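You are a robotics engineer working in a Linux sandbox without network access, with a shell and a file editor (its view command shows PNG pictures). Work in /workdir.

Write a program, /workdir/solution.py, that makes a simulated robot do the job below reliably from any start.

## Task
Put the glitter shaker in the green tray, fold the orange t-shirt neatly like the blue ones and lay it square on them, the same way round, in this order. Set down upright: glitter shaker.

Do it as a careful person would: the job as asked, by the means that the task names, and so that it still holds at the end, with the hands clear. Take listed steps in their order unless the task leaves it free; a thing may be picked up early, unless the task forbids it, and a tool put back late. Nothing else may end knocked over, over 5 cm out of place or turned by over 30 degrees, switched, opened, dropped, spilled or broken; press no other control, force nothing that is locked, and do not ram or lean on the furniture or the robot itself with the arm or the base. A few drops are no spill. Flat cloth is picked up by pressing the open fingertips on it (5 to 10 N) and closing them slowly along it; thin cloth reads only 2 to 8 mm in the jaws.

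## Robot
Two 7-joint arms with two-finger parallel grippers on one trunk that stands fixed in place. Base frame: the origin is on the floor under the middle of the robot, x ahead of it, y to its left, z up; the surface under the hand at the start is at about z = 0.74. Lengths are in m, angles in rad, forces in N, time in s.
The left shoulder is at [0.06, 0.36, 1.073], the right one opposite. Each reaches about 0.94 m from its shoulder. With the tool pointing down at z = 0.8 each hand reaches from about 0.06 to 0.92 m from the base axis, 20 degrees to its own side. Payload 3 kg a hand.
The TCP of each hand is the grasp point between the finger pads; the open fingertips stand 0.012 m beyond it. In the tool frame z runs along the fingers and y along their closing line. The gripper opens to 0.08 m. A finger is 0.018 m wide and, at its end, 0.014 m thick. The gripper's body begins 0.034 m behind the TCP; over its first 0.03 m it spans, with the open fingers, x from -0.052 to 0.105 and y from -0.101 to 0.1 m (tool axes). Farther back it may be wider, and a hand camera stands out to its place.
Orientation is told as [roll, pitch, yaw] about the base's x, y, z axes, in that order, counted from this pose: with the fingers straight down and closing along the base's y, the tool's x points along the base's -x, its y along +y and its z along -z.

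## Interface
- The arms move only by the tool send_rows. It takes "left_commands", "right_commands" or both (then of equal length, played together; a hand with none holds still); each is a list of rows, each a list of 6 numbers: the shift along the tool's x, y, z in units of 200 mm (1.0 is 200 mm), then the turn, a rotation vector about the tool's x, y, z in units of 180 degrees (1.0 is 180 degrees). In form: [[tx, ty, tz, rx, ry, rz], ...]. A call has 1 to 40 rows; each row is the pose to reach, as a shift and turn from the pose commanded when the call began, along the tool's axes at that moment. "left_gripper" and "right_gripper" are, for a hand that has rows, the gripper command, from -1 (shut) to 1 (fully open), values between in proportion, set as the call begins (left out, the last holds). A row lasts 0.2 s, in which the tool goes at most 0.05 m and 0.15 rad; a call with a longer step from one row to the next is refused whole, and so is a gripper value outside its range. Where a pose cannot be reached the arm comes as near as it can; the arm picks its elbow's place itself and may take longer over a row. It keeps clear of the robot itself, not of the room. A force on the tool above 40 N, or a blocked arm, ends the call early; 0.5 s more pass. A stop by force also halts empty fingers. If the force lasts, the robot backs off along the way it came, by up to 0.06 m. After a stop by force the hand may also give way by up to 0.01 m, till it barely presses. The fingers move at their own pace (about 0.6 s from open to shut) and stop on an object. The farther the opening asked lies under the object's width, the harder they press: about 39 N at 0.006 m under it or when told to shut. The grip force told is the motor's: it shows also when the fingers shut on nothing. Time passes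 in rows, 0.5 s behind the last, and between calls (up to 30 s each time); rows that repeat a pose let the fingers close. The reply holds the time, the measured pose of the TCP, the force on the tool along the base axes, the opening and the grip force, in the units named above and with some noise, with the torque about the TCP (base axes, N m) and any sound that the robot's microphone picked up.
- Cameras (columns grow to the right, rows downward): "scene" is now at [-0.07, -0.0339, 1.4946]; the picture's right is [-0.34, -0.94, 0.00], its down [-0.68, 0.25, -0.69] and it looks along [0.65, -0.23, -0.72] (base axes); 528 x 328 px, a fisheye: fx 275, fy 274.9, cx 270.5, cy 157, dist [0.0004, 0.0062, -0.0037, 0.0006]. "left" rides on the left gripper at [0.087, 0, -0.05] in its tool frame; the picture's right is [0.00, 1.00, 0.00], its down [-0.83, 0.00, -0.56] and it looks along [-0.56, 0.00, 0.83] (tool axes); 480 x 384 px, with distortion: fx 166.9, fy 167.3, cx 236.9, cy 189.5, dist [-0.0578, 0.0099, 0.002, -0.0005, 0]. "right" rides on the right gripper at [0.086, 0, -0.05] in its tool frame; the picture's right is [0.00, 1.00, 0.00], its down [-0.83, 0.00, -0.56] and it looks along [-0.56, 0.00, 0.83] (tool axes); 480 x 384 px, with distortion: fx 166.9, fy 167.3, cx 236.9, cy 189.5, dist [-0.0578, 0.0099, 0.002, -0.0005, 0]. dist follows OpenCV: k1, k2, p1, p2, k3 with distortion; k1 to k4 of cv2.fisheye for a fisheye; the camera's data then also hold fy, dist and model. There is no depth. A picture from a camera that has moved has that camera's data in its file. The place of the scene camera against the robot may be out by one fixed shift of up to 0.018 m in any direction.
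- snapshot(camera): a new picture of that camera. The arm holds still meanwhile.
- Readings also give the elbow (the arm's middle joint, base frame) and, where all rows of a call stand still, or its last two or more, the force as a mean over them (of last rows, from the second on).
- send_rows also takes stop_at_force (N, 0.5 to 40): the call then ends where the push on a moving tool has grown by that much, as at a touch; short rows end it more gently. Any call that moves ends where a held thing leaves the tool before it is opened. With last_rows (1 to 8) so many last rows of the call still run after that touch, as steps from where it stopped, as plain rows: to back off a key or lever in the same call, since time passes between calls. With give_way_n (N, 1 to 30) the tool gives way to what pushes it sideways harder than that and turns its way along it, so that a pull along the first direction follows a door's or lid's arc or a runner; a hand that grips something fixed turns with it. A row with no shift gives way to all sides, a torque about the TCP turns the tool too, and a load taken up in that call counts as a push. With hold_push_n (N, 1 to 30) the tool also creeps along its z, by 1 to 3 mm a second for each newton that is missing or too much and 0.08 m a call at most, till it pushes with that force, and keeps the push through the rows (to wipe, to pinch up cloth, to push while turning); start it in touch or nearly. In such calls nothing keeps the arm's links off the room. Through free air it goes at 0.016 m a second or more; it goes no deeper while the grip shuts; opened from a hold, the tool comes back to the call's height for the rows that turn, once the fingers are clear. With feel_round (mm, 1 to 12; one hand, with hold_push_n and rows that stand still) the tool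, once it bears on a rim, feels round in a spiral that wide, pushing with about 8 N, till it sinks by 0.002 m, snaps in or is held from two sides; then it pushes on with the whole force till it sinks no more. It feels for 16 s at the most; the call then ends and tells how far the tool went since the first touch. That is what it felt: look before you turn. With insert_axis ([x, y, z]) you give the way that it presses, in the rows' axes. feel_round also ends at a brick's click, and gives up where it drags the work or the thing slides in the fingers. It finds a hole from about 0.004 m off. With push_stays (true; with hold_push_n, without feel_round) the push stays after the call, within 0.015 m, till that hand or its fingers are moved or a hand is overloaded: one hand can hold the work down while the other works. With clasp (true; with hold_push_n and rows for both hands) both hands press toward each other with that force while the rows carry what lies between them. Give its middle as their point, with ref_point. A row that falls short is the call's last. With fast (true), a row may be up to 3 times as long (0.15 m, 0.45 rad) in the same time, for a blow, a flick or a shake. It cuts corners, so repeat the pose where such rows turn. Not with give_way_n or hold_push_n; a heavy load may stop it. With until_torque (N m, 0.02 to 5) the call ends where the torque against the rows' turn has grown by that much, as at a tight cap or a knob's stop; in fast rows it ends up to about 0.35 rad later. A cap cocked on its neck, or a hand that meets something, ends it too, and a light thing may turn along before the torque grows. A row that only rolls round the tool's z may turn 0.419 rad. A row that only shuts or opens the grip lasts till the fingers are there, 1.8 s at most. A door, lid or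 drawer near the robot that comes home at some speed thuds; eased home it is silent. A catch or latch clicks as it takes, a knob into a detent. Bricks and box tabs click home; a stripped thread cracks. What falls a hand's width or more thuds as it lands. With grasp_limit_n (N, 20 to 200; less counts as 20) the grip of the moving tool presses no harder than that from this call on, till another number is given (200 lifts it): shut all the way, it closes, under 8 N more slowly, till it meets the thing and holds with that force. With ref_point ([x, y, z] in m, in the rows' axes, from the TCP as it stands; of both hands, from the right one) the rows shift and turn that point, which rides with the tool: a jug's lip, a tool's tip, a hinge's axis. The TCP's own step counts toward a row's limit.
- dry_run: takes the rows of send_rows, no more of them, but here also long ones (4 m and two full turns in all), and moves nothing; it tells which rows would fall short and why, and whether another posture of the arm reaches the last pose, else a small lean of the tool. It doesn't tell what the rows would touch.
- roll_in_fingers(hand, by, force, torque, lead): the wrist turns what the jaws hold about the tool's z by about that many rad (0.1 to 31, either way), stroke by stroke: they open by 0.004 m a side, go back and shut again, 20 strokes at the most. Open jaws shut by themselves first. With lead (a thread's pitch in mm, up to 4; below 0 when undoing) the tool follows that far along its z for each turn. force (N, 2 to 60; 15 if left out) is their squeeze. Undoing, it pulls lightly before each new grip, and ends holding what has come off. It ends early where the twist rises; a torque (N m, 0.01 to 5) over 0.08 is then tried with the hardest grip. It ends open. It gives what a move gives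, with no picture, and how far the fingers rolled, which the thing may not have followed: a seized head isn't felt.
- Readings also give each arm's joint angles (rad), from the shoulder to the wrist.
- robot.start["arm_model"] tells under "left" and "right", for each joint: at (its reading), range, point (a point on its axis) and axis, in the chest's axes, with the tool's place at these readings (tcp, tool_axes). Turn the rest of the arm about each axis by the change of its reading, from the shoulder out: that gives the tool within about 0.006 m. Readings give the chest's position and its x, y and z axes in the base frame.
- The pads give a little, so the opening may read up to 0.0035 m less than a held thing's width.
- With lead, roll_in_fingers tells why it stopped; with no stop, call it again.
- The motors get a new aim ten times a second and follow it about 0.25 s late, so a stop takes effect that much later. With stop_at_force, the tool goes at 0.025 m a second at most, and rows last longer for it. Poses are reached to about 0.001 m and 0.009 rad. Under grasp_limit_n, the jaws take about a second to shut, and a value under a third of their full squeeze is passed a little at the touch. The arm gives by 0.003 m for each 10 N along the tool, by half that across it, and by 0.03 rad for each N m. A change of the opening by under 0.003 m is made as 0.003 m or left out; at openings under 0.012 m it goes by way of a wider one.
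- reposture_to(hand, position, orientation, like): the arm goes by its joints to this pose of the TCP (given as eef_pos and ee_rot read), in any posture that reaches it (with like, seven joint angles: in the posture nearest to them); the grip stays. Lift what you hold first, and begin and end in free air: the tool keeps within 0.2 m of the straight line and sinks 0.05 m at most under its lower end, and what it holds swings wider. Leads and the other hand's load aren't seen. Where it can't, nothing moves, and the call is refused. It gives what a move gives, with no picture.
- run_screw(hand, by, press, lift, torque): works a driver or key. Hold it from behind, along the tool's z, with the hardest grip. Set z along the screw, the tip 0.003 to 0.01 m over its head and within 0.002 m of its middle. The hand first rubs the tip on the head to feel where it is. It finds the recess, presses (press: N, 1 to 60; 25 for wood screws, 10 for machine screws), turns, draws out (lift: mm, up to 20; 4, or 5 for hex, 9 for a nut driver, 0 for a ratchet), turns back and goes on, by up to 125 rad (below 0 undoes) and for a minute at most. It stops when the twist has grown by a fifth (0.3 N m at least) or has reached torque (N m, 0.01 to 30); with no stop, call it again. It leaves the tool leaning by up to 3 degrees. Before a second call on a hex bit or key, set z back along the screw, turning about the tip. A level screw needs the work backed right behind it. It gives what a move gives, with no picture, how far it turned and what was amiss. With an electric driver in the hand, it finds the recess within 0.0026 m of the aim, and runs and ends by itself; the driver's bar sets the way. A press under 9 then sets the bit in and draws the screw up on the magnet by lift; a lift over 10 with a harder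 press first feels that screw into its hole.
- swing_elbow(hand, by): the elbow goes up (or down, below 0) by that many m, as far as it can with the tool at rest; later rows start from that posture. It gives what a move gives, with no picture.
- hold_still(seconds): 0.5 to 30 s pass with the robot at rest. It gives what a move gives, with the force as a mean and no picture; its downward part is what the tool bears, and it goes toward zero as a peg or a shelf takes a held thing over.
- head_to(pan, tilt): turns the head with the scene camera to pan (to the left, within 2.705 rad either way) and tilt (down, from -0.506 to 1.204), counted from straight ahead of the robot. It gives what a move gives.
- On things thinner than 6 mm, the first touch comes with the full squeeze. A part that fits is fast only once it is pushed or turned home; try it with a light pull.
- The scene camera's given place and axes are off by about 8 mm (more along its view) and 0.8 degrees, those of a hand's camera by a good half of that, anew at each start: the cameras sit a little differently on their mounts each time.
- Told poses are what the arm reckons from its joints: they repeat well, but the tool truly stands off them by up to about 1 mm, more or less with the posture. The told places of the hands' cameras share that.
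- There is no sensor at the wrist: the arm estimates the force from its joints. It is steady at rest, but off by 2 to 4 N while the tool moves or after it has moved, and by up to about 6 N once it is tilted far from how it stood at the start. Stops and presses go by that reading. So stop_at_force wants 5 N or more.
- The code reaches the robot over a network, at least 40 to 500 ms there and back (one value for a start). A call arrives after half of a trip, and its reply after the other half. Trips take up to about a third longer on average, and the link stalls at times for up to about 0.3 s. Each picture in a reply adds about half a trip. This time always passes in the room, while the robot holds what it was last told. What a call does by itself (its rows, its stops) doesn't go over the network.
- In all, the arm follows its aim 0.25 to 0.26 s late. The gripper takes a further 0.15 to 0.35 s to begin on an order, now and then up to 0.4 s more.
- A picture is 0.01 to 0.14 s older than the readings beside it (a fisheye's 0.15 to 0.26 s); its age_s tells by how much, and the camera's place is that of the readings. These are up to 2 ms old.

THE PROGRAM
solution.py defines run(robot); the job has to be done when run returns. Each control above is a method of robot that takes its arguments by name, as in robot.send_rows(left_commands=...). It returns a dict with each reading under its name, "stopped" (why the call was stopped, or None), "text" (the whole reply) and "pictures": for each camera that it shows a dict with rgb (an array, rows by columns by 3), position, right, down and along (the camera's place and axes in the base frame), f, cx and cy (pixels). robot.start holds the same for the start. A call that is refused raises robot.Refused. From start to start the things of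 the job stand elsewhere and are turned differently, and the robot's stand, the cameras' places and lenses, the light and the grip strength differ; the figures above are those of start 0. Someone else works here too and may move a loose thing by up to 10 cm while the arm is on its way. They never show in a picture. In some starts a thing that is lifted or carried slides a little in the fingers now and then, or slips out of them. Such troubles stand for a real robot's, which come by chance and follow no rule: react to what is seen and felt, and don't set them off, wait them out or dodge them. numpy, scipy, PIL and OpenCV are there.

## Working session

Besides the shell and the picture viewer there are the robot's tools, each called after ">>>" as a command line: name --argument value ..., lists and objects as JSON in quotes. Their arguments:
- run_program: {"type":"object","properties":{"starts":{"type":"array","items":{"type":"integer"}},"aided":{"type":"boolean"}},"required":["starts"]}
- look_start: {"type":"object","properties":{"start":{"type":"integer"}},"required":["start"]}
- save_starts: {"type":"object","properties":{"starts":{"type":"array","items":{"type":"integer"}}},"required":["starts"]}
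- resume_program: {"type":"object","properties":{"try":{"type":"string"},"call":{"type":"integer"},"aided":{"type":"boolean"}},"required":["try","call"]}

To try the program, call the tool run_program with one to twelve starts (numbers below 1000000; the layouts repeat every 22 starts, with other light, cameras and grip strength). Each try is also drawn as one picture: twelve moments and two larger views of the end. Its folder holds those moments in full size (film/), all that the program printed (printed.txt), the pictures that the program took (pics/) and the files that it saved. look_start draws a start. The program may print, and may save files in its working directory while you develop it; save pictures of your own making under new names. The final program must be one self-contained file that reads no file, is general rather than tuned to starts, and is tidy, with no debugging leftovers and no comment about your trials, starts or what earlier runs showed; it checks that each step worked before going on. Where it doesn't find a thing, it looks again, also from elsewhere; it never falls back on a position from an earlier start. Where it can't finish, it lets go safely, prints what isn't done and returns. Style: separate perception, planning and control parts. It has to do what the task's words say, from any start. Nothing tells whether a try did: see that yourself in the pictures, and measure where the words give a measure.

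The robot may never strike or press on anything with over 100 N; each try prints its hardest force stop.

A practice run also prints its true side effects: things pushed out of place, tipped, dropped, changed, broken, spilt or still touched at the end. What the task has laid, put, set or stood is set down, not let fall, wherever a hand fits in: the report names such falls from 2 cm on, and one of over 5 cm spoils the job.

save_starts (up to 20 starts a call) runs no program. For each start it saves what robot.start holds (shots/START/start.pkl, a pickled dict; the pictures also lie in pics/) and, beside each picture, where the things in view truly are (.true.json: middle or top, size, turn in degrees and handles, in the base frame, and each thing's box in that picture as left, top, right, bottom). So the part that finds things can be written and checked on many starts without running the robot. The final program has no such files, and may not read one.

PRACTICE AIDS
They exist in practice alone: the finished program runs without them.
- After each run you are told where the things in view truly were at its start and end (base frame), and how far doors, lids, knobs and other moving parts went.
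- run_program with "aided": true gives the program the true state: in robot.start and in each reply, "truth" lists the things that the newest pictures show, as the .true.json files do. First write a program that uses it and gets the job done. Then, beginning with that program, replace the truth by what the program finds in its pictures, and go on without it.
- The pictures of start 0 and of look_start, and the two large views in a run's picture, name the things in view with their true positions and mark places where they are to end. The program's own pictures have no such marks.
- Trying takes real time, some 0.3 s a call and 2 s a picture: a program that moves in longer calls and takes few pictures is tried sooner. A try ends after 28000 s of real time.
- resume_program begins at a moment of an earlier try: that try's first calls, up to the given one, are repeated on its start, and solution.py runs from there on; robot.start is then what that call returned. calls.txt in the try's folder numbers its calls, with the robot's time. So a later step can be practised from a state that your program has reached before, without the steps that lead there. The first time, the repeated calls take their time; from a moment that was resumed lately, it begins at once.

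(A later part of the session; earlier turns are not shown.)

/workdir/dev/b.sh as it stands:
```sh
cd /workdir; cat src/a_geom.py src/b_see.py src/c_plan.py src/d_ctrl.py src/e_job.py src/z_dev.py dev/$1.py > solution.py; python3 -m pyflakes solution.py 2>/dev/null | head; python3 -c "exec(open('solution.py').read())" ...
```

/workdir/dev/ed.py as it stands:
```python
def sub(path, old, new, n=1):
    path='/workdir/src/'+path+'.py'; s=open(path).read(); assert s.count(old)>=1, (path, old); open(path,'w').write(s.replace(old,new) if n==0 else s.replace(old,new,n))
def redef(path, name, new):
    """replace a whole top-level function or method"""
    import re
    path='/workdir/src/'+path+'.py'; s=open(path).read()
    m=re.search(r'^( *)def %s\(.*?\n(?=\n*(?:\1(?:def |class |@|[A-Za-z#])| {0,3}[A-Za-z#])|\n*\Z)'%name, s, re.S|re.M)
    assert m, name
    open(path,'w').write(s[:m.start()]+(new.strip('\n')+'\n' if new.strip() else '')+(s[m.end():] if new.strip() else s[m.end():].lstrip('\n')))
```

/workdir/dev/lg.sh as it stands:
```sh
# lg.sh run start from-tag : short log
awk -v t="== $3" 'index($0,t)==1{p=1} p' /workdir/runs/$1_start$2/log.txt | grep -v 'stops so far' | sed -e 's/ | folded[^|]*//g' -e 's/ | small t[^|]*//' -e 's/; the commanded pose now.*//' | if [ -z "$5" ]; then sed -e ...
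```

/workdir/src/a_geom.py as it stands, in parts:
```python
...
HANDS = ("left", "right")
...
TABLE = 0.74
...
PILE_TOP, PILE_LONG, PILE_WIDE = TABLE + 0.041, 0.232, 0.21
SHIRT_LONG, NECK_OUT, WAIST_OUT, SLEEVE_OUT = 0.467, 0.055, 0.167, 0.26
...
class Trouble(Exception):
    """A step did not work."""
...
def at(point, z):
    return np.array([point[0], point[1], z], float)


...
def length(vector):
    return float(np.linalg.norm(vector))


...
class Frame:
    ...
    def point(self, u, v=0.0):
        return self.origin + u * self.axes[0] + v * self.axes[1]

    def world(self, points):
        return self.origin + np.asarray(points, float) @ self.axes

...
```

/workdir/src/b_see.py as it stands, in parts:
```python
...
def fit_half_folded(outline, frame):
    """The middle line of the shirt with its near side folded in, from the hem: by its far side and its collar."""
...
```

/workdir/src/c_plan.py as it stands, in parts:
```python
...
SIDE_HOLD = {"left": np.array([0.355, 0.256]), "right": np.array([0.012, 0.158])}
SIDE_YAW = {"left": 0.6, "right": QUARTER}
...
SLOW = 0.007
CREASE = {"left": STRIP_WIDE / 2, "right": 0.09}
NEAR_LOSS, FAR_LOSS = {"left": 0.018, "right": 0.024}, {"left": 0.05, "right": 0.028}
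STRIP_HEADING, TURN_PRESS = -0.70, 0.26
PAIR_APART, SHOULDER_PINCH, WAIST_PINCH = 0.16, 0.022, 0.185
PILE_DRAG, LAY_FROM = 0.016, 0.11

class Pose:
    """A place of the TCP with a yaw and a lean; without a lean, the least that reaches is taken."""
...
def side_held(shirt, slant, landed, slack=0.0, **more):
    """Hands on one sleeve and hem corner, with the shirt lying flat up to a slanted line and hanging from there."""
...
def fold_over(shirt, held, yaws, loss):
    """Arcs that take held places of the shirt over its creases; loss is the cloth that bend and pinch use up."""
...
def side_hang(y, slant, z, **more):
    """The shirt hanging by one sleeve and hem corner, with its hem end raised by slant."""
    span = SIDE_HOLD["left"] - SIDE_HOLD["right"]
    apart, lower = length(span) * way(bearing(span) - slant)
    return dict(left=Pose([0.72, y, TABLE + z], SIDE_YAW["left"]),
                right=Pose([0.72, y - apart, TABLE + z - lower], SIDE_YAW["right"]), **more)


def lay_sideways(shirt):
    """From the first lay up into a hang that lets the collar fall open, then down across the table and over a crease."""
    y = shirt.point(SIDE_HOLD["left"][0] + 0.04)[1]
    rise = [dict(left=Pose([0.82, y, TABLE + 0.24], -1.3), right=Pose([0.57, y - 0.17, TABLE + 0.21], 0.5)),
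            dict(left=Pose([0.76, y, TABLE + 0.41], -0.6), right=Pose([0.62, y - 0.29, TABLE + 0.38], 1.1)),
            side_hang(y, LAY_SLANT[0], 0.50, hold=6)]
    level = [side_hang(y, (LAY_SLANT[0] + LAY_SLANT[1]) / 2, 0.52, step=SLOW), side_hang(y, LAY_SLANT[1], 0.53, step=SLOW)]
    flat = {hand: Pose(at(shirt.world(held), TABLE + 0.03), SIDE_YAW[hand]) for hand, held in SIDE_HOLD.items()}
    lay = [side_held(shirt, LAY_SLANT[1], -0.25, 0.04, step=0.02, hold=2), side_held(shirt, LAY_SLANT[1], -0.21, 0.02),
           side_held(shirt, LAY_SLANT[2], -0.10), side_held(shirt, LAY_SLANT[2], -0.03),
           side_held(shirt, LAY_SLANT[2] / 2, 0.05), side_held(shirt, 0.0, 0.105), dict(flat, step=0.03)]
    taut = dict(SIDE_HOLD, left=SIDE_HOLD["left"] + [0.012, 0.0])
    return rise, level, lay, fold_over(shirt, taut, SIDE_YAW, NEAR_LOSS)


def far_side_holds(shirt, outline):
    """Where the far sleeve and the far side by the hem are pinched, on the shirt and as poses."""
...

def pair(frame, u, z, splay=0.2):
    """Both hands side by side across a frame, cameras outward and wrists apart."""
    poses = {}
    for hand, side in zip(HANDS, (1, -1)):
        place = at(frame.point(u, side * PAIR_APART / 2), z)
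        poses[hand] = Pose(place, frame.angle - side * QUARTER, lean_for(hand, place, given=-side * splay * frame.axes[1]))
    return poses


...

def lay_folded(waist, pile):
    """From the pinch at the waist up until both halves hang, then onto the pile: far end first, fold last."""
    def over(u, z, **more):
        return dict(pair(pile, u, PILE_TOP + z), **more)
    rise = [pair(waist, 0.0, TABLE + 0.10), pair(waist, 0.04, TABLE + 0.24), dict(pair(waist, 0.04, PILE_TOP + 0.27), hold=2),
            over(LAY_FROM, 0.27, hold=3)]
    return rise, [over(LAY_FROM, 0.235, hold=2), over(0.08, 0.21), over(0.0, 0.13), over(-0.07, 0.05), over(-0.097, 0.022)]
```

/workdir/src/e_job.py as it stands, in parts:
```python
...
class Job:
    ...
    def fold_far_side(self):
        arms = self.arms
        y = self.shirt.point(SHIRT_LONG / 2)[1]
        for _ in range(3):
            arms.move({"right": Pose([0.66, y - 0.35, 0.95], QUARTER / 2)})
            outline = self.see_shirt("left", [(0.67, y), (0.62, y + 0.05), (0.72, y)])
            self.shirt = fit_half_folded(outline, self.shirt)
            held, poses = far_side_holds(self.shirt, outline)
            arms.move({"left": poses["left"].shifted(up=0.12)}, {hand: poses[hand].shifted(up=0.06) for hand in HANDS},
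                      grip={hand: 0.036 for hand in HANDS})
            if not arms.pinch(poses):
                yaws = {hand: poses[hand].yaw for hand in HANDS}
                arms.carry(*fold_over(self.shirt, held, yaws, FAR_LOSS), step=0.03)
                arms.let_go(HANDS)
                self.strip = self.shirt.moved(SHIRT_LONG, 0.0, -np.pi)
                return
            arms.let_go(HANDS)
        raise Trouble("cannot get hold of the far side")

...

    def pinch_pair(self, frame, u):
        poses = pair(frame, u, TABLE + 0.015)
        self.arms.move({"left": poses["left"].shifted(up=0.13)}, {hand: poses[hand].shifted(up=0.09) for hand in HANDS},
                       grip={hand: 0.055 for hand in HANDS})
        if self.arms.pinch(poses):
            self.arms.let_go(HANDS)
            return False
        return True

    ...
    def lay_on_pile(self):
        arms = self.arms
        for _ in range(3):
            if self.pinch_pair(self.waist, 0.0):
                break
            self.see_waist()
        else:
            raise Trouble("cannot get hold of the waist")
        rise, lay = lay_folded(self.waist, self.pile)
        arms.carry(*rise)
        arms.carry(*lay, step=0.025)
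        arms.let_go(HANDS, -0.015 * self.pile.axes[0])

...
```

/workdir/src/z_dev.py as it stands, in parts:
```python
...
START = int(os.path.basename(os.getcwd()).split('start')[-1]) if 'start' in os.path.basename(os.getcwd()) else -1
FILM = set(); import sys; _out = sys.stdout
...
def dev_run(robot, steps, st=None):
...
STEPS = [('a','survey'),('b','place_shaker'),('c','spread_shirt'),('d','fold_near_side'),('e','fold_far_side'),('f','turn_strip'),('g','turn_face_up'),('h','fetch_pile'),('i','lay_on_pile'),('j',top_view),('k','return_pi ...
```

View /workdir/tmp/a.png

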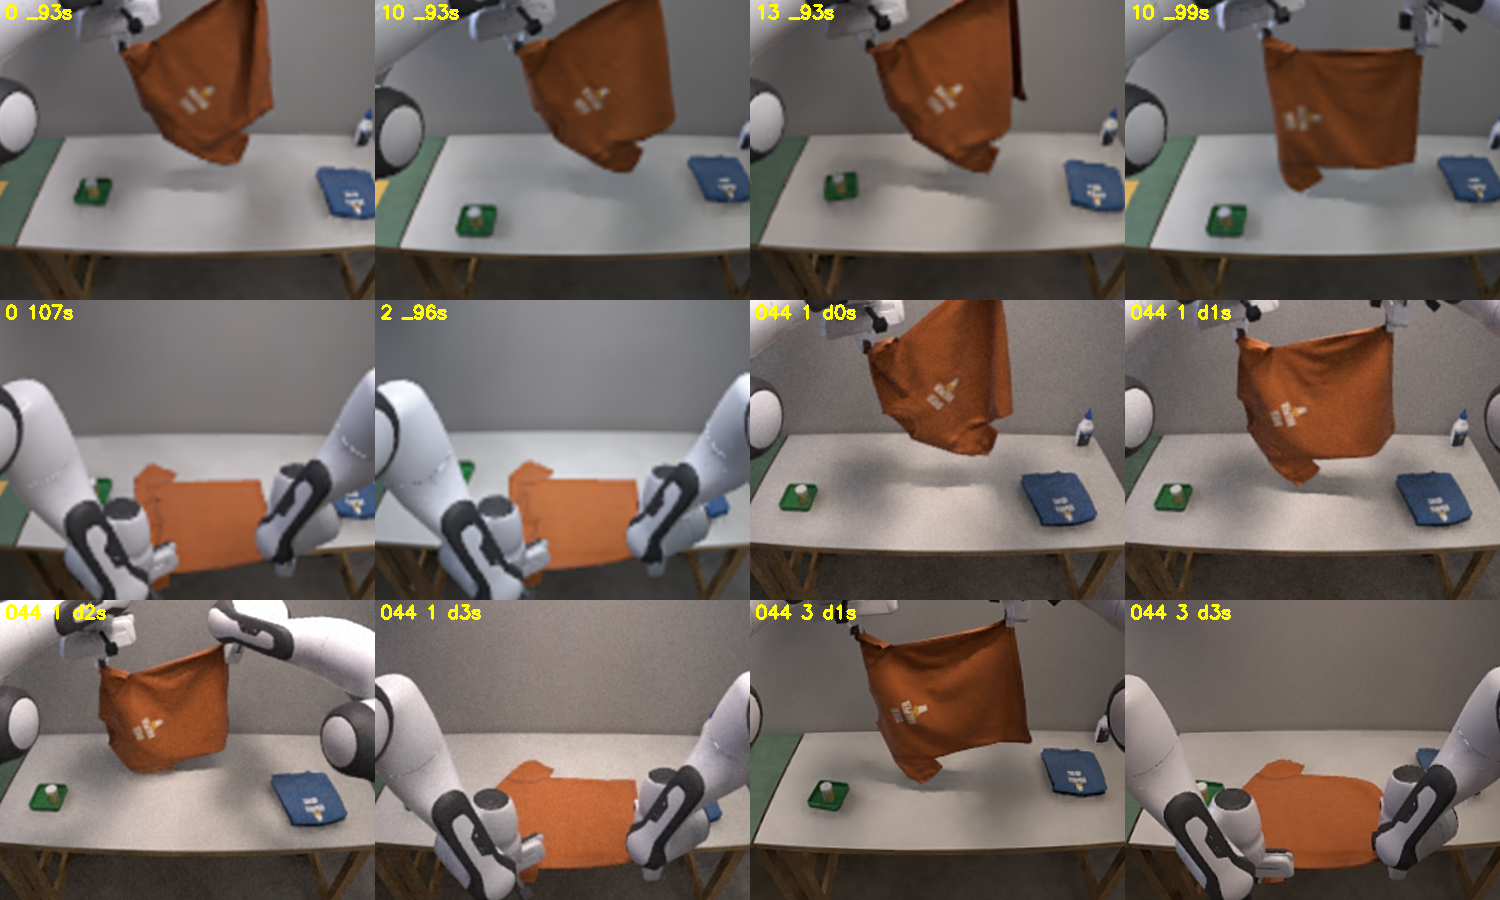

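```bash
cd /workdir; python3 - <<'E'
exec(open('/workdir/dev/ed.py').read())
redef('c_plan','lay_sideways','''
def lay_sideways(shirt):
    """From the first lay up into a hang that lets the collar fall open, then down across the table and over a crease."""
    steep, collar, hem = LAY_SLANT
    y = shirt.point(SIDE_HOLD["left"][0] + 0.04)[1]
    rise = [dict(left=Pose([0.82, y, TABLE + 0.24], -1.3), right=Pose([0.57, y - 0.17, TABLE + 0.21], 0.5)),
            dict(left=Pose([0.76, y, TABLE + 0.41], -0.6), right=Pose([0.62, y - 0.29, TABLE + 0.38], 1.1)),
            side_hang(y, steep, 0.50, hold=6)]
    level = [side_hang(y, (steep + collar) / 2, 0.53, step=SLOW), side_hang(y, collar, 0.545, step=SLOW)]
    flat = {hand: Pose(at(shirt.world(held), TABLE + 0.03), SIDE_YAW[hand]) for hand, held in SIDE_HOLD.items()}
    lay = [side_held(shirt, collar, -0.27, 0.03, step=0.02, hold=2), side_held(shirt, collar, -0.23, 0.015),
           side_held(shirt, collar, -0.19), side_held(shirt, hem, -0.16, step=0.012, hold=2), side_held(shirt, hem, -0.115),
           side_held(shirt, 0.28, -0.04), side_held(shirt, 0.12, 0.05), side_held(shirt, 0.0, 0.105), dict(flat, step=0.03)]
    taut = dict(SIDE_HOLD, left=SIDE_HOLD["left"] + [0.012, 0.0])
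    return rise, level, lay, fold_over(shirt, taut, SIDE_YAW, NEAR_LOSS)
''')
sub('c_plan','{"left": 0.05, "right": 0.028}','{"left": 0.025, "right": 0.04}')
sub('c_plan','def pair(frame, u, z, splay=0.2):','def pair(frame, u, z, splay=0.2, apart=PAIR_APART):')
sub('c_plan','frame.point(u, side * PAIR_APART / 2), z)','frame.point(u, side * apart / 2), z)')
redef('c_plan','lay_folded','''
def lay_folded(waist, pile):
    """From the pinch at the waist up until both halves hang, then onto the pile: far end first, fold last."""
    splay, apart, _, extra = WAIST
    def over(u, z, share=1.0, **more):
        return dict(pair(pile, u, PILE_TOP + z, splay + share * extra, apart), **more)
    rise = [pair(waist, 0.0, TABLE + 0.10, splay + extra / 2, apart), pair(waist, 0.04, TABLE + 0.24, splay + extra, apart), dict(pair(waist, 0.04, PILE_TOP + 0.27, splay + extra, apart), hold=2),
            over(LAY_FROM, 0.27, hold=3)]
    return rise, [over(LAY_FROM, 0.235, hold=2), over(0.08, 0.21), over(0.0, 0.13, 0.7), over(-0.07, 0.05, 0.0), over(-0.097, 0.022, 0.0)]
''')
sub('c_plan','PILE_DRAG, LAY_FROM','WAIST = [0.2, 0.16, 0.055, 0.0]\nPILE_DRAG, LAY_FROM')
sub('e_job','''    def pinch_pair(self, frame, u):
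        poses = pair(frame, u, TABLE + 0.015)''','''    def pinch_pair(self, frame, u, splay=0.2, apart=PAIR_APART, opening=0.055):
        poses = pair(frame, u, TABLE + 0.015, splay, apart)''')
sub('e_job','grip={hand: 0.055 for hand in HANDS})','grip={hand: opening for hand in HANDS})')
sub('e_job','self.pinch_pair(self.waist, 0.0)','self.pinch_pair(self.waist, 0.0, *WAIST[:3])')
sub('e_job','''            self.shirt = fit_half_folded(outline, self.shirt)
''','''            planned, self.shirt = self.shirt, fit_half_folded(outline, self.shirt)
            if length(self.shirt.point(SHIRT_LONG) - planned.point(SHIRT_LONG)) > 0.045:
                raise Trouble("the collar does not lie flat")
''')
E
cat > dev/t1.py <<'E'
def run(robot):
    global LAY_SLANT
    LAY_SLANT=[(0.85,0.27,0.27),(0.85,0.36,0.12),(0.85,0.30,0.18)][START%3]
    WAIST[:]=[(0.2,0.16,0.055,0.0),(0.2,0.16,0.055,0.3),(0.3,0.115,0.055,0.0),(0.2,0.16,0.08,0.0)][START%4]
    FILM.update('di')
    dev_run(robot, STEPS[:10])
E
bash dev/b.sh t1; grep -E '>>' runs/050_start3/log.txt | cut -c1-200; W=130 bash dev/lg.sh 050 3 h 8
```

```text
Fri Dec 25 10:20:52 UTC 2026
  >> stopped in row 9 (right hand): the force on the tool changed by as much as was asked; the commanded pose now lies on the row's line, as far along as the tool got
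  >> stopped in row 9 (left hand): the force on the tool changed by as much as was asked; the commanded pose now lies on the row's line, as far along as the tool got
  >> stopped in row 26 (right hand): the force on the tool passed its limit at 40 N (the readings are from after the stop); the commanded pose is now the measured one
== h call 104 real 614
  105 t196 n8 l[0.5803, 0.3988, 1.0201] F[1.2, 0.6, -0.6] w0.0296
  106 t198 n6 r[0.6805, -0.46, 1.0297] F[-0.1, 0.3, -0.2] w0.03
  107 PIC h0r
  108 t201 n14 r[0.8282, -0.6139, 0.8265] F[0.5, 0.0, 1.1] w0.0796
  109 t204 n6 r[0.8283, -0.6136, 0.7646] F[0.9, 0.7, -0.8] w0.0796
  110 t210 n27 r[0.8461, -0.3268, 0.7708] F[-0.8, 0.0, 2.5] w0.0796
  >> stopped in row 26 (right hand): the force on the tool passed its limit at 40 N (the readings are from after the stop); the co
```

>>> run_program --starts '[0,1,2,6,7,8,10,11,13,15,16,17]' --aided true

```text
start 0: the program ran to its end; ended at 246 s after 121 calls; force stops 0; side effects: hs pile was pushed out of place; picture: runs/051_start0/film.png
truly, at the start (base frame, m): glitter shaker middle [0.706, -0.282, 0.766], turned 119.0 degrees; green tray top [0.74, 0.353, 0.744], turned -93.0 degrees; orange t-shirt middle [0.704, 0.06, 0.75], its own corners (two of the hem, then the upper outer ends) [[0.644, 0.157, 0.767], [0.622, 0.117, 0.742], [0.71, 0.245, 0.758], [0.664, -0.209, 0.741]], the middle of its top edge [0.67, -0.019, 0.772], 42% lying open; small tray middle [0.74, 0.353, 0.752], turned -93.0 degrees
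truly, at the end (base frame, m): glitter shaker middle [0.738, 0.352, 0.77], turned 166.0 degrees; green tray top [0.74, 0.353, 0.744], turned -93.0 degrees; orange t-shirt middle [0.669, -0.259, 0.795], its own corners (two of the hem, then the upper outer ends) [[0.721, -0.187, 0.786], [0.769, -0.289, 0.786], [0.768, -0.302, 0.793], [0.688, -0.182, 0.794]], the middle of its top edge [0.782, -0.196, 0.774], 29% lying open; folded blue t-shirt middle [0.673, -0.256, 0.771], turned -65.0 degrees; folded blue t-shirt middle [0.684, -0.256, 0.75], turned -67.0 degrees; small tray middle [0.74, 0.353, 0.752], turned -93.0 degrees
DONE

start 1: the program ran to its end; ended at 249 s after 115 calls; force stops 0; side effects: hs pile was pushed out of place; picture: runs/051_start1/film.png
truly, at the start (base frame, m): glitter shaker middle [0.626, -0.147, 0.766], turned 40.0 degrees; green tray top [0.696, 0.459, 0.744], turned -90.0 degrees; orange t-shirt middle [0.681, 0.139, 0.75], its own corners (two of the hem, then the upper outer ends) [[0.613, 0.23, 0.767], [0.594, 0.188, 0.742], [0.671, 0.324, 0.757], [0.665, -0.133, 0.741]], the middle of its top edge [0.654, 0.058, 0.772], 42% lying open; folded blue t-shirt middle [0.697, -0.363, 0.771], turned -82.0 degrees; folded blue t-shirt middle [0.711, -0.364, 0.75], turned -85.0 degrees; small tray middle [0.696, 0.459, 0.752], turned -90.0 degrees
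truly, at the end (base frame, m): glitter shaker middle [0.692, 0.456, 0.77], turned 11.0 degrees; green tray top [0.696, 0.459, 0.744], turned -90.0 degrees; orange t-shirt middle [0.659, -0.242, 0.795], its own corners (two of the hem, then the upper outer ends) [[0.713, -0.177, 0.795], [0.76, -0.281, 0.788], [0.706, -0.171, 0.802], [0.702, -0.188, 0.789]], the middle of its top edge [0.768, -0.181, 0.782], 28% lying open; folded blue t-shirt middle [0.671, -0.248, 0.771], turned -66.0 degrees; folded blue t-shirt middle [0.683, -0.249, 0.75], turned -69.0 degrees; small tray middle [0.696, 0.459, 0.752], turned -90.0 degrees
DONE

start 2: the program ran to its end; ended at 245 s after 114 calls; force stops 0; side effects: hs pile was pushed out of place; picture: runs/051_start2/film.png
truly, at the start (base frame, m): glitter shaker middle [0.601, -0.095, 0.766], turned 126.0 degrees; green tray top [0.816, 0.404, 0.744], turned -93.0 degrees; orange t-shirt middle [0.703, 0.163, 0.75], its own corners (two of the hem, then the upper outer ends) [[0.64, 0.257, 0.767], [0.619, 0.216, 0.742], [0.704, 0.347, 0.758], [0.672, -0.108, 0.741]], the middle of its top edge [0.672, 0.083, 0.772], 42% lying open; folded blue t-shirt middle [0.715, -0.383, 0.771], turned -82.0 degrees; small tray middle [0.816, 0.404, 0.752], turned -93.0 degrees; folded blue t-shirt middle [0.728, -0.383, 0.75], turned -84.0 degrees
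truly, at the end (base frame, m): glitter shaker middle [0.807, 0.403, 0.77], turned 126.0 degrees; green tray top [0.816, 0.404, 0.744], turned -93.0 degrees; orange t-shirt middle [0.673, -0.232, 0.797], its own corners (two of the hem, then the upper outer ends) [[0.751, -0.179, 0.788], [0.783, -0.256, 0.787], [0.731, -0.223, 0.787], [0.711, -0.183, 0.801]], the middle of its top edge [0.768, -0.171, 0.783], 27% lying open; folded blue t-shirt middle [0.672, -0.234, 0.771], turned -67.0 degrees; folded blue t-shirt middle [0.685, -0.233, 0.75], turned -69.0 degrees; small tray middle [0.816, 0.404, 0.752], turned -93.0 degrees
DONE

start 6: the program ran to its end; ended at 296 s after 133 calls; force stops 0; side effects: hs pile was pushed out of place; picture: runs/051_start6/film.png
truly, at the start (base frame, m): glitter shaker middle [0.662, -0.22, 0.766], turned 36.0 degrees; green tray top [0.736, 0.392, 0.744], turned -91.0 degrees; orange t-shirt middle [0.785, 0.103, 0.75], its own corners (two of the hem, then the upper outer ends) [[0.719, 0.195, 0.767], [0.7, 0.154, 0.742], [0.779, 0.288, 0.758], [0.765, -0.169, 0.741]], the middle of its top edge [0.758, 0.022, 0.772], 42% lying open; small tray middle [0.736, 0.392, 0.752], turned -91.0 degrees
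truly, at the end (base frame, m): glitter shaker middle [0.732, 0.395, 0.77], turned 36.0 degrees; green tray top [0.736, 0.392, 0.744], turned -91.0 degrees; orange t-shirt middle [0.692, -0.226, 0.798], its own corners (two of the hem, then the upper outer ends) [[0.741, -0.149, 0.788], [0.815, -0.279, 0.786], [0.723, -0.215, 0.794], [0.725, -0.176, 0.792]], the middle of its top edge [0.806, -0.173, 0.778], 29% lying open; folded blue t-shirt middle [0.695, -0.223, 0.771], turned -66.0 degrees; folded blue t-shirt middle [0.707, -0.223, 0.75], turned -68.0 degrees; small tray middle [0.736, 0.392, 0.752], turned -91.0 degrees
DONE

start 7: the program ran to its end; ended at 319 s after 134 calls; force stops 0; side effects: hs pile was pushed out of place; picture: runs/051_start7/film.png
truly, at the start (base frame, m): glitter shaker middle [0.628, -0.2, 0.766], turned -127.0 degrees; green tray top [0.749, 0.37, 0.744], turned -69.0 degrees; orange t-shirt middle [0.815, 0.041, 0.75], its own corners (two of the hem, then the upper outer ends) [[0.745, 0.131, 0.767], [0.727, 0.089, 0.742], [0.802, 0.226, 0.758], [0.804, -0.231, 0.741]], the middle of its top edge [0.79, -0.041, 0.772], 42% lying open; small tray middle [0.749, 0.37, 0.752], turned -69.0 degrees; folded blue t-shirt middle [0.714, -0.446, 0.771], turned -91.0 degrees; folded blue t-shirt middle [0.724, -0.455, 0.75], turned -94.0 degrees
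truly, at the end (base frame, m): glitter shaker middle [0.757, 0.37, 0.77], turned -126.0 degrees; green tray top [0.749, 0.37, 0.744], turned -69.0 degrees; orange t-shirt middle [0.661, -0.244, 0.796], its own corners (two of the hem, then the upper outer ends) [[0.716, -0.189, 0.784], [0.745, -0.29, 0.789], [0.722, -0.197, 0.79], [0.723, -0.19, 0.785]], the middle of its top edge [0.778, -0.181, 0.783], 30% lying open; folded blue t-shirt middle [0.678, -0.239, 0.771], turned -66.0 degrees; folded blue t-shirt middle [0.689, -0.238, 0.75], turned -69.0 degrees; small tray middle [0.749, 0.37, 0.752], turned -69.0 degrees
DONE

start 8: the program ran to its end; ended at 92 s after 79 calls; force stops 0; side effects: none; picture: runs/051_start8/film.png
truly, at the start (base frame, m): glitter shaker middle [0.596, -0.227, 0.766], turned -88.0 degrees; green tray top [0.737, 0.363, 0.744], turned -104.0 degrees; orange t-shirt middle [0.788, 0.057, 0.75], its own corners (two of the hem, then the upper outer ends) [[0.714, 0.143, 0.767], [0.698, 0.1, 0.742], [0.766, 0.24, 0.758], [0.79, -0.216, 0.741]], the middle of its top edge [0.767, -0.026, 0.772], 42% lying open; small tray middle [0.737, 0.363, 0.752], turned -104.0 degrees; folded blue t-shirt middle [0.677, -0.481, 0.771], turned -78.0 degrees; folded blue t-shirt middle [0.691, -0.48, 0.75], turned -81.0 degrees
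truly, at the end (base frame, m): glitter shaker middle [0.596, -0.227, 0.766], turned -88.0 degrees; green tray top [0.737, 0.363, 0.744], turned -104.0 degrees; orange t-shirt middle [0.788, 0.057, 0.75], its own corners (two of the hem, then the upper outer ends) [[0.714, 0.143, 0.767], [0.698, 0.1, 0.742], [0.766, 0.24, 0.758], [0.79, -0.216, 0.741]], the middle of its top edge [0.767, -0.026, 0.772], 42% lying open; small tray middle [0.737, 0.363, 0.752], turned -104.0 degrees
FAIL b Trouble('the shaker is not in the tray')

start 10: the program ran to its end; ended at 116 s after 71 calls; force stops 0; side effects: none; picture: runs/051_start10/film.png
truly, at the start (base frame, m): glitter shaker middle [0.734, -0.351, 0.766], turned 2.0 degrees; green tray top [0.616, 0.283, 0.744], turned -90.0 degrees; orange t-shirt middle [0.725, -0.001, 0.75], its own corners (two of the hem, then the upper outer ends) [[0.665, 0.096, 0.767], [0.643, 0.056, 0.742], [0.732, 0.184, 0.758], [0.685, -0.27, 0.741]], the middle of its top edge [0.691, -0.08, 0.772], 42% lying open; small tray middle [0.616, 0.283, 0.752], turned -90.0 degrees
truly, at the end (base frame, m): glitter shaker middle [0.613, 0.284, 0.77], turned 30.0 degrees; green tray top [0.616, 0.283, 0.744], turned -90.0 degrees; orange t-shirt middle [0.669, -0.016, 0.747], its own corners (two of the hem, then the upper outer ends) [[0.777, -0.262, 0.742], [0.6, -0.267, 0.757], [0.721, 0.082, 0.763], [0.882, 0.104, 0.748]], the middle of its top edge [0.66, 0.077, 0.746], 61% lying open; folded blue t-shirt middle [0.804, -0.514, 0.771], turned -88.0 degrees; folded blue t-shirt middle [0.813, -0.52, 0.75], turned -90.0 degrees; small tray middle [0.616, 0.283, 0.752], turned -90.0 degrees
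FAIL e Trouble('the collar does not lie flat')

start 11: the program ran to its end; ended at 257 s after 121 calls; force stops 0; side effects: hs pile was pushed out of place; picture: runs/051_start11/film.png
truly, at the start (base frame, m): glitter shaker middle [0.636, -0.3, 0.766], turned 109.0 degrees; green tray top [0.789, 0.354, 0.744], turned -108.0 degrees; orange t-shirt middle [0.71, 0.067, 0.75], its own corners (two of the hem, then the upper outer ends) [[0.64, 0.157, 0.767], [0.622, 0.115, 0.742], [0.697, 0.252, 0.758], [0.699, -0.205, 0.741]], the middle of its top edge [0.685, -0.015, 0.772], 42% lying open; small tray middle [0.789, 0.354, 0.752], turned -108.0 degrees; folded blue t-shirt middle [0.676, -0.474, 0.771], turned -82.0 degrees; folded blue t-shirt middle [0.69, -0.475, 0.75], turned -84.0 degrees
truly, at the end (base frame, m): glitter shaker middle [0.786, 0.354, 0.77], turned 108.0 degrees; green tray top [0.789, 0.354, 0.744], turned -108.0 degrees; orange t-shirt middle [0.615, -0.243, 0.797], its own corners (two of the hem, then the upper outer ends) [[0.687, -0.179, 0.79], [0.72, -0.301, 0.787], [0.667, -0.254, 0.785], [0.668, -0.184, 0.788]], the middle of its top edge [0.725, -0.214, 0.783], 28% lying open; folded blue t-shirt middle [0.632, -0.247, 0.771], turned -75.0 degrees; folded blue t-shirt middle [0.645, -0.243, 0.75], turned -78.0 degrees; small tray middle [0.789, 0.354, 0.752], turned -108.0 degrees
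DONE

start 13: the program ran to its end; ended at 122 s after 71 calls; force stops 0; side effects: none; picture: runs/051_start13/film.png
truly, at the start (base frame, m): glitter shaker middle [0.63, -0.32, 0.766], turned 38.0 degrees; green tray top [0.758, 0.342, 0.744], turned -78.0 degrees; orange t-shirt middle [0.726, 0.051, 0.75], its own corners (two of the hem, then the upper outer ends) [[0.66, 0.143, 0.767], [0.64, 0.102, 0.742], [0.72, 0.236, 0.758], [0.704, -0.221, 0.741]], the middle of its top edge [0.698, -0.03, 0.772], 42% lying open; small tray middle [0.758, 0.342, 0.752], turned -78.0 degrees; folded blue t-shirt middle [0.748, -0.5, 0.771], turned -102.0 degrees; folded blue t-shirt middle [0.756, -0.514, 0.75], turned -105.0 degrees
truly, at the end (base frame, m): glitter shaker middle [0.75, 0.342, 0.77], turned 35.0 degrees; green tray top [0.758, 0.342, 0.744], turned -78.0 degrees; orange t-shirt middle [0.669, 0.033, 0.748], its own corners (two of the hem, then the upper outer ends) [[0.804, -0.21, 0.742], [0.6, -0.218, 0.756], [0.686, 0.136, 0.78], [0.891, 0.163, 0.742]], the middle of its top edge [0.662, 0.114, 0.746], 63% lying open; folded blue t-shirt middle [0.748, -0.5, 0.771], turned -102.0 degrees; folded blue t-shirt middle [0.756, -0.514, 0.75], turned -105.0 degrees
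FAIL e Trouble('the collar does not lie flat')

start 15: the program ran to its end; ended at 303 s after 127 calls; force stops 0; side effects: hs pile was pushed out of place; picture: runs/051_start15/film.png
truly, at the start (base frame, m): glitter shaker middle [0.67, -0.227, 0.766], turned 88.0 degrees; green tray top [0.793, 0.328, 0.744], turned -62.0 degrees; orange t-shirt middle [0.76, 0.047, 0.75], its own corners (two of the hem, then the upper outer ends) [[0.701, 0.144, 0.767], [0.678, 0.104, 0.742], [0.768, 0.232, 0.758], [0.719, -0.222, 0.741]], the middle of its top edge [0.726, -0.032, 0.772], 42% lying open; small tray middle [0.793, 0.328, 0.752], turned -62.0 degrees
truly, at the end (base frame, m): glitter shaker middle [0.792, 0.328, 0.77], turned 56.0 degrees; green tray top [0.793, 0.328, 0.744], turned -62.0 degrees; orange t-shirt middle [0.654, -0.254, 0.796], its own corners (two of the hem, then the upper outer ends) [[0.692, -0.159, 0.789], [0.755, -0.258, 0.787], [0.728, -0.213, 0.783], [0.667, -0.152, 0.786]], the middle of its top edge [0.768, -0.2, 0.783], 29% lying open; folded blue t-shirt middle [0.661, -0.245, 0.771], turned -67.0 degrees; folded blue t-shirt middle [0.673, -0.243, 0.75], turned -68.0 degrees; small tray middle [0.793, 0.328, 0.752], turned -62.0 degrees
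DONE

start 16: the program ran to its end; ended at 233 s after 120 calls; force stops 0; side effects: hs pile was pushed out of place; picture: runs/051_start16/film.png
truly, at the start (base frame, m): glitter shaker middle [0.596, -0.2, 0.766], turned 52.0 degrees; green tray top [0.792, 0.428, 0.744], turned -126.0 degrees; orange t-shirt middle [0.759, 0.162, 0.75], its own corners (two of the hem, then the upper outer ends) [[0.693, 0.254, 0.767], [0.674, 0.213, 0.742], [0.753, 0.347, 0.758], [0.739, -0.11, 0.741]], the middle of its top edge [0.732, 0.081, 0.772], 42% lying open; small tray middle [0.792, 0.428, 0.752], turned -126.0 degrees
truly, at the end (base frame, m): glitter shaker middle [0.789, 0.425, 0.77], turned 52.0 degrees; green tray top [0.792, 0.427, 0.744], turned -126.0 degrees; orange t-shirt middle [0.734, -0.22, 0.795], its own corners (two of the hem, then the upper outer ends) [[0.782, -0.138, 0.787], [0.848, -0.228, 0.788], [0.8, -0.174, 0.784], [0.732, -0.145, 0.795]], the middle of its top edge [0.835, -0.146, 0.779], 29% lying open; folded blue t-shirt middle [0.735, -0.217, 0.771], turned -57.0 degrees; folded blue t-shirt middle [0.745, -0.216, 0.75], turned -60.0 degrees; small tray middle [0.792, 0.427, 0.752], turned -126.0 degrees
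DONE

start 17: the program ran to its end; ended at 170 s after 119 calls; force stops 0; side effects: none; picture: runs/051_start17/film.png
truly, at the start (base frame, m): glitter shaker middle [0.695, -0.235, 0.766], turned 15.0 degrees; green tray top [0.652, 0.351, 0.744], turned -92.0 degrees; orange t-shirt middle [0.754, 0.089, 0.75], its own corners (two of the hem, then the upper outer ends) [[0.694, 0.186, 0.767], [0.672, 0.146, 0.742], [0.761, 0.274, 0.758], [0.714, -0.18, 0.741]], the middle of its top edge [0.72, 0.01, 0.772], 42% lying open; small tray middle [0.652, 0.351, 0.752], turned -92.0 degrees; folded blue t-shirt middle [0.757, -0.425, 0.771], turned -104.0 degrees; folded blue t-shirt middle [0.764, -0.438, 0.75], turned -106.0 degrees
truly, at the end (base frame, m): glitter shaker middle [0.653, 0.353, 0.77], turned -12.0 degrees; green tray top [0.658, 0.353, 0.744], turned -91.0 degrees; orange t-shirt middle [0.754, 0.089, 0.75], its own corners (two of the hem, then the upper outer ends) [[0.694, 0.186, 0.767], [0.672, 0.146, 0.742], [0.761, 0.274, 0.758], [0.714, -0.18, 0.741]], the middle of its top edge [0.72, 0.01, 0.772], 42% lying open; small tray middle [0.658, 0.353, 0.752], turned -91.0 degrees
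FAIL b Trouble('the shaker is not in the tray')
```

```bash
cd /workdir; ls; ls src dev; wc -l src/*.py; cat dev/b.sh; cat dev/t1.py
```

```text
dev
pics
runs
shots
solution.py
src
src_044
start0
tmp
dev:
b.sh
base.py
cam.py
dbg.py
e1.py
e10.py
e11.py
e12.py
e13.py
e14.py
e15.py
e16.py
e17.py
e18.py
e19.py
e2.py
e20.py
e21.py
e22.py
e23.py
e24.py
e25.py
e26.py
e27.py
e28.py
e29.py
e3.py
e30.py
e4.py
e5.py
e6.py
e7.py
e8.py
e9.py
ed.py
fin.py
kin.py
lg.sh
mk.sh
multi.py
ov.py
pick.py
pinch.py
plans.py
rs.sh
sheet.py
show.sh
sum.sh
t1.py
t2.py
t3.py
t4.py
t5.py
t6.py
t7.py
util.py
viz.py

src:
a_geom.py
b_see.py
c_plan.py
d_ctrl.py
e_job.py
z_dev.py
  124 src/a_geom.py
  226 src/b_see.py
  333 src/c_plan.py
  150 src/d_ctrl.py
  291 src/e_job.py
   75 src/z_dev.py
 1199 total
cd /workdir; cat src/a_geom.py src/b_see.py src/c_plan.py src/d_ctrl.py src/e_job.py src/z_dev.py dev/$1.py > solution.py; python3 -m pyflakes solution.py 2>/dev/null | head; python3 -c "exec(open('solution.py').read())"; date
def run(robot):
    global LAY_SLANT
    LAY_SLANT=[(0.85,0.27,0.27),(0.85,0.36,0.12),(0.85,0.30,0.18)][START%3]
    WAIST[:]=[(0.2,0.16,0.055,0.0),(0.2,0.16,0.055,0.3),(0.3,0.115,0.055,0.0),(0.2,0.16,0.08,0.0)][START%4]
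    FILM.update('di')
    dev_run(robot, STEPS[:10])
```

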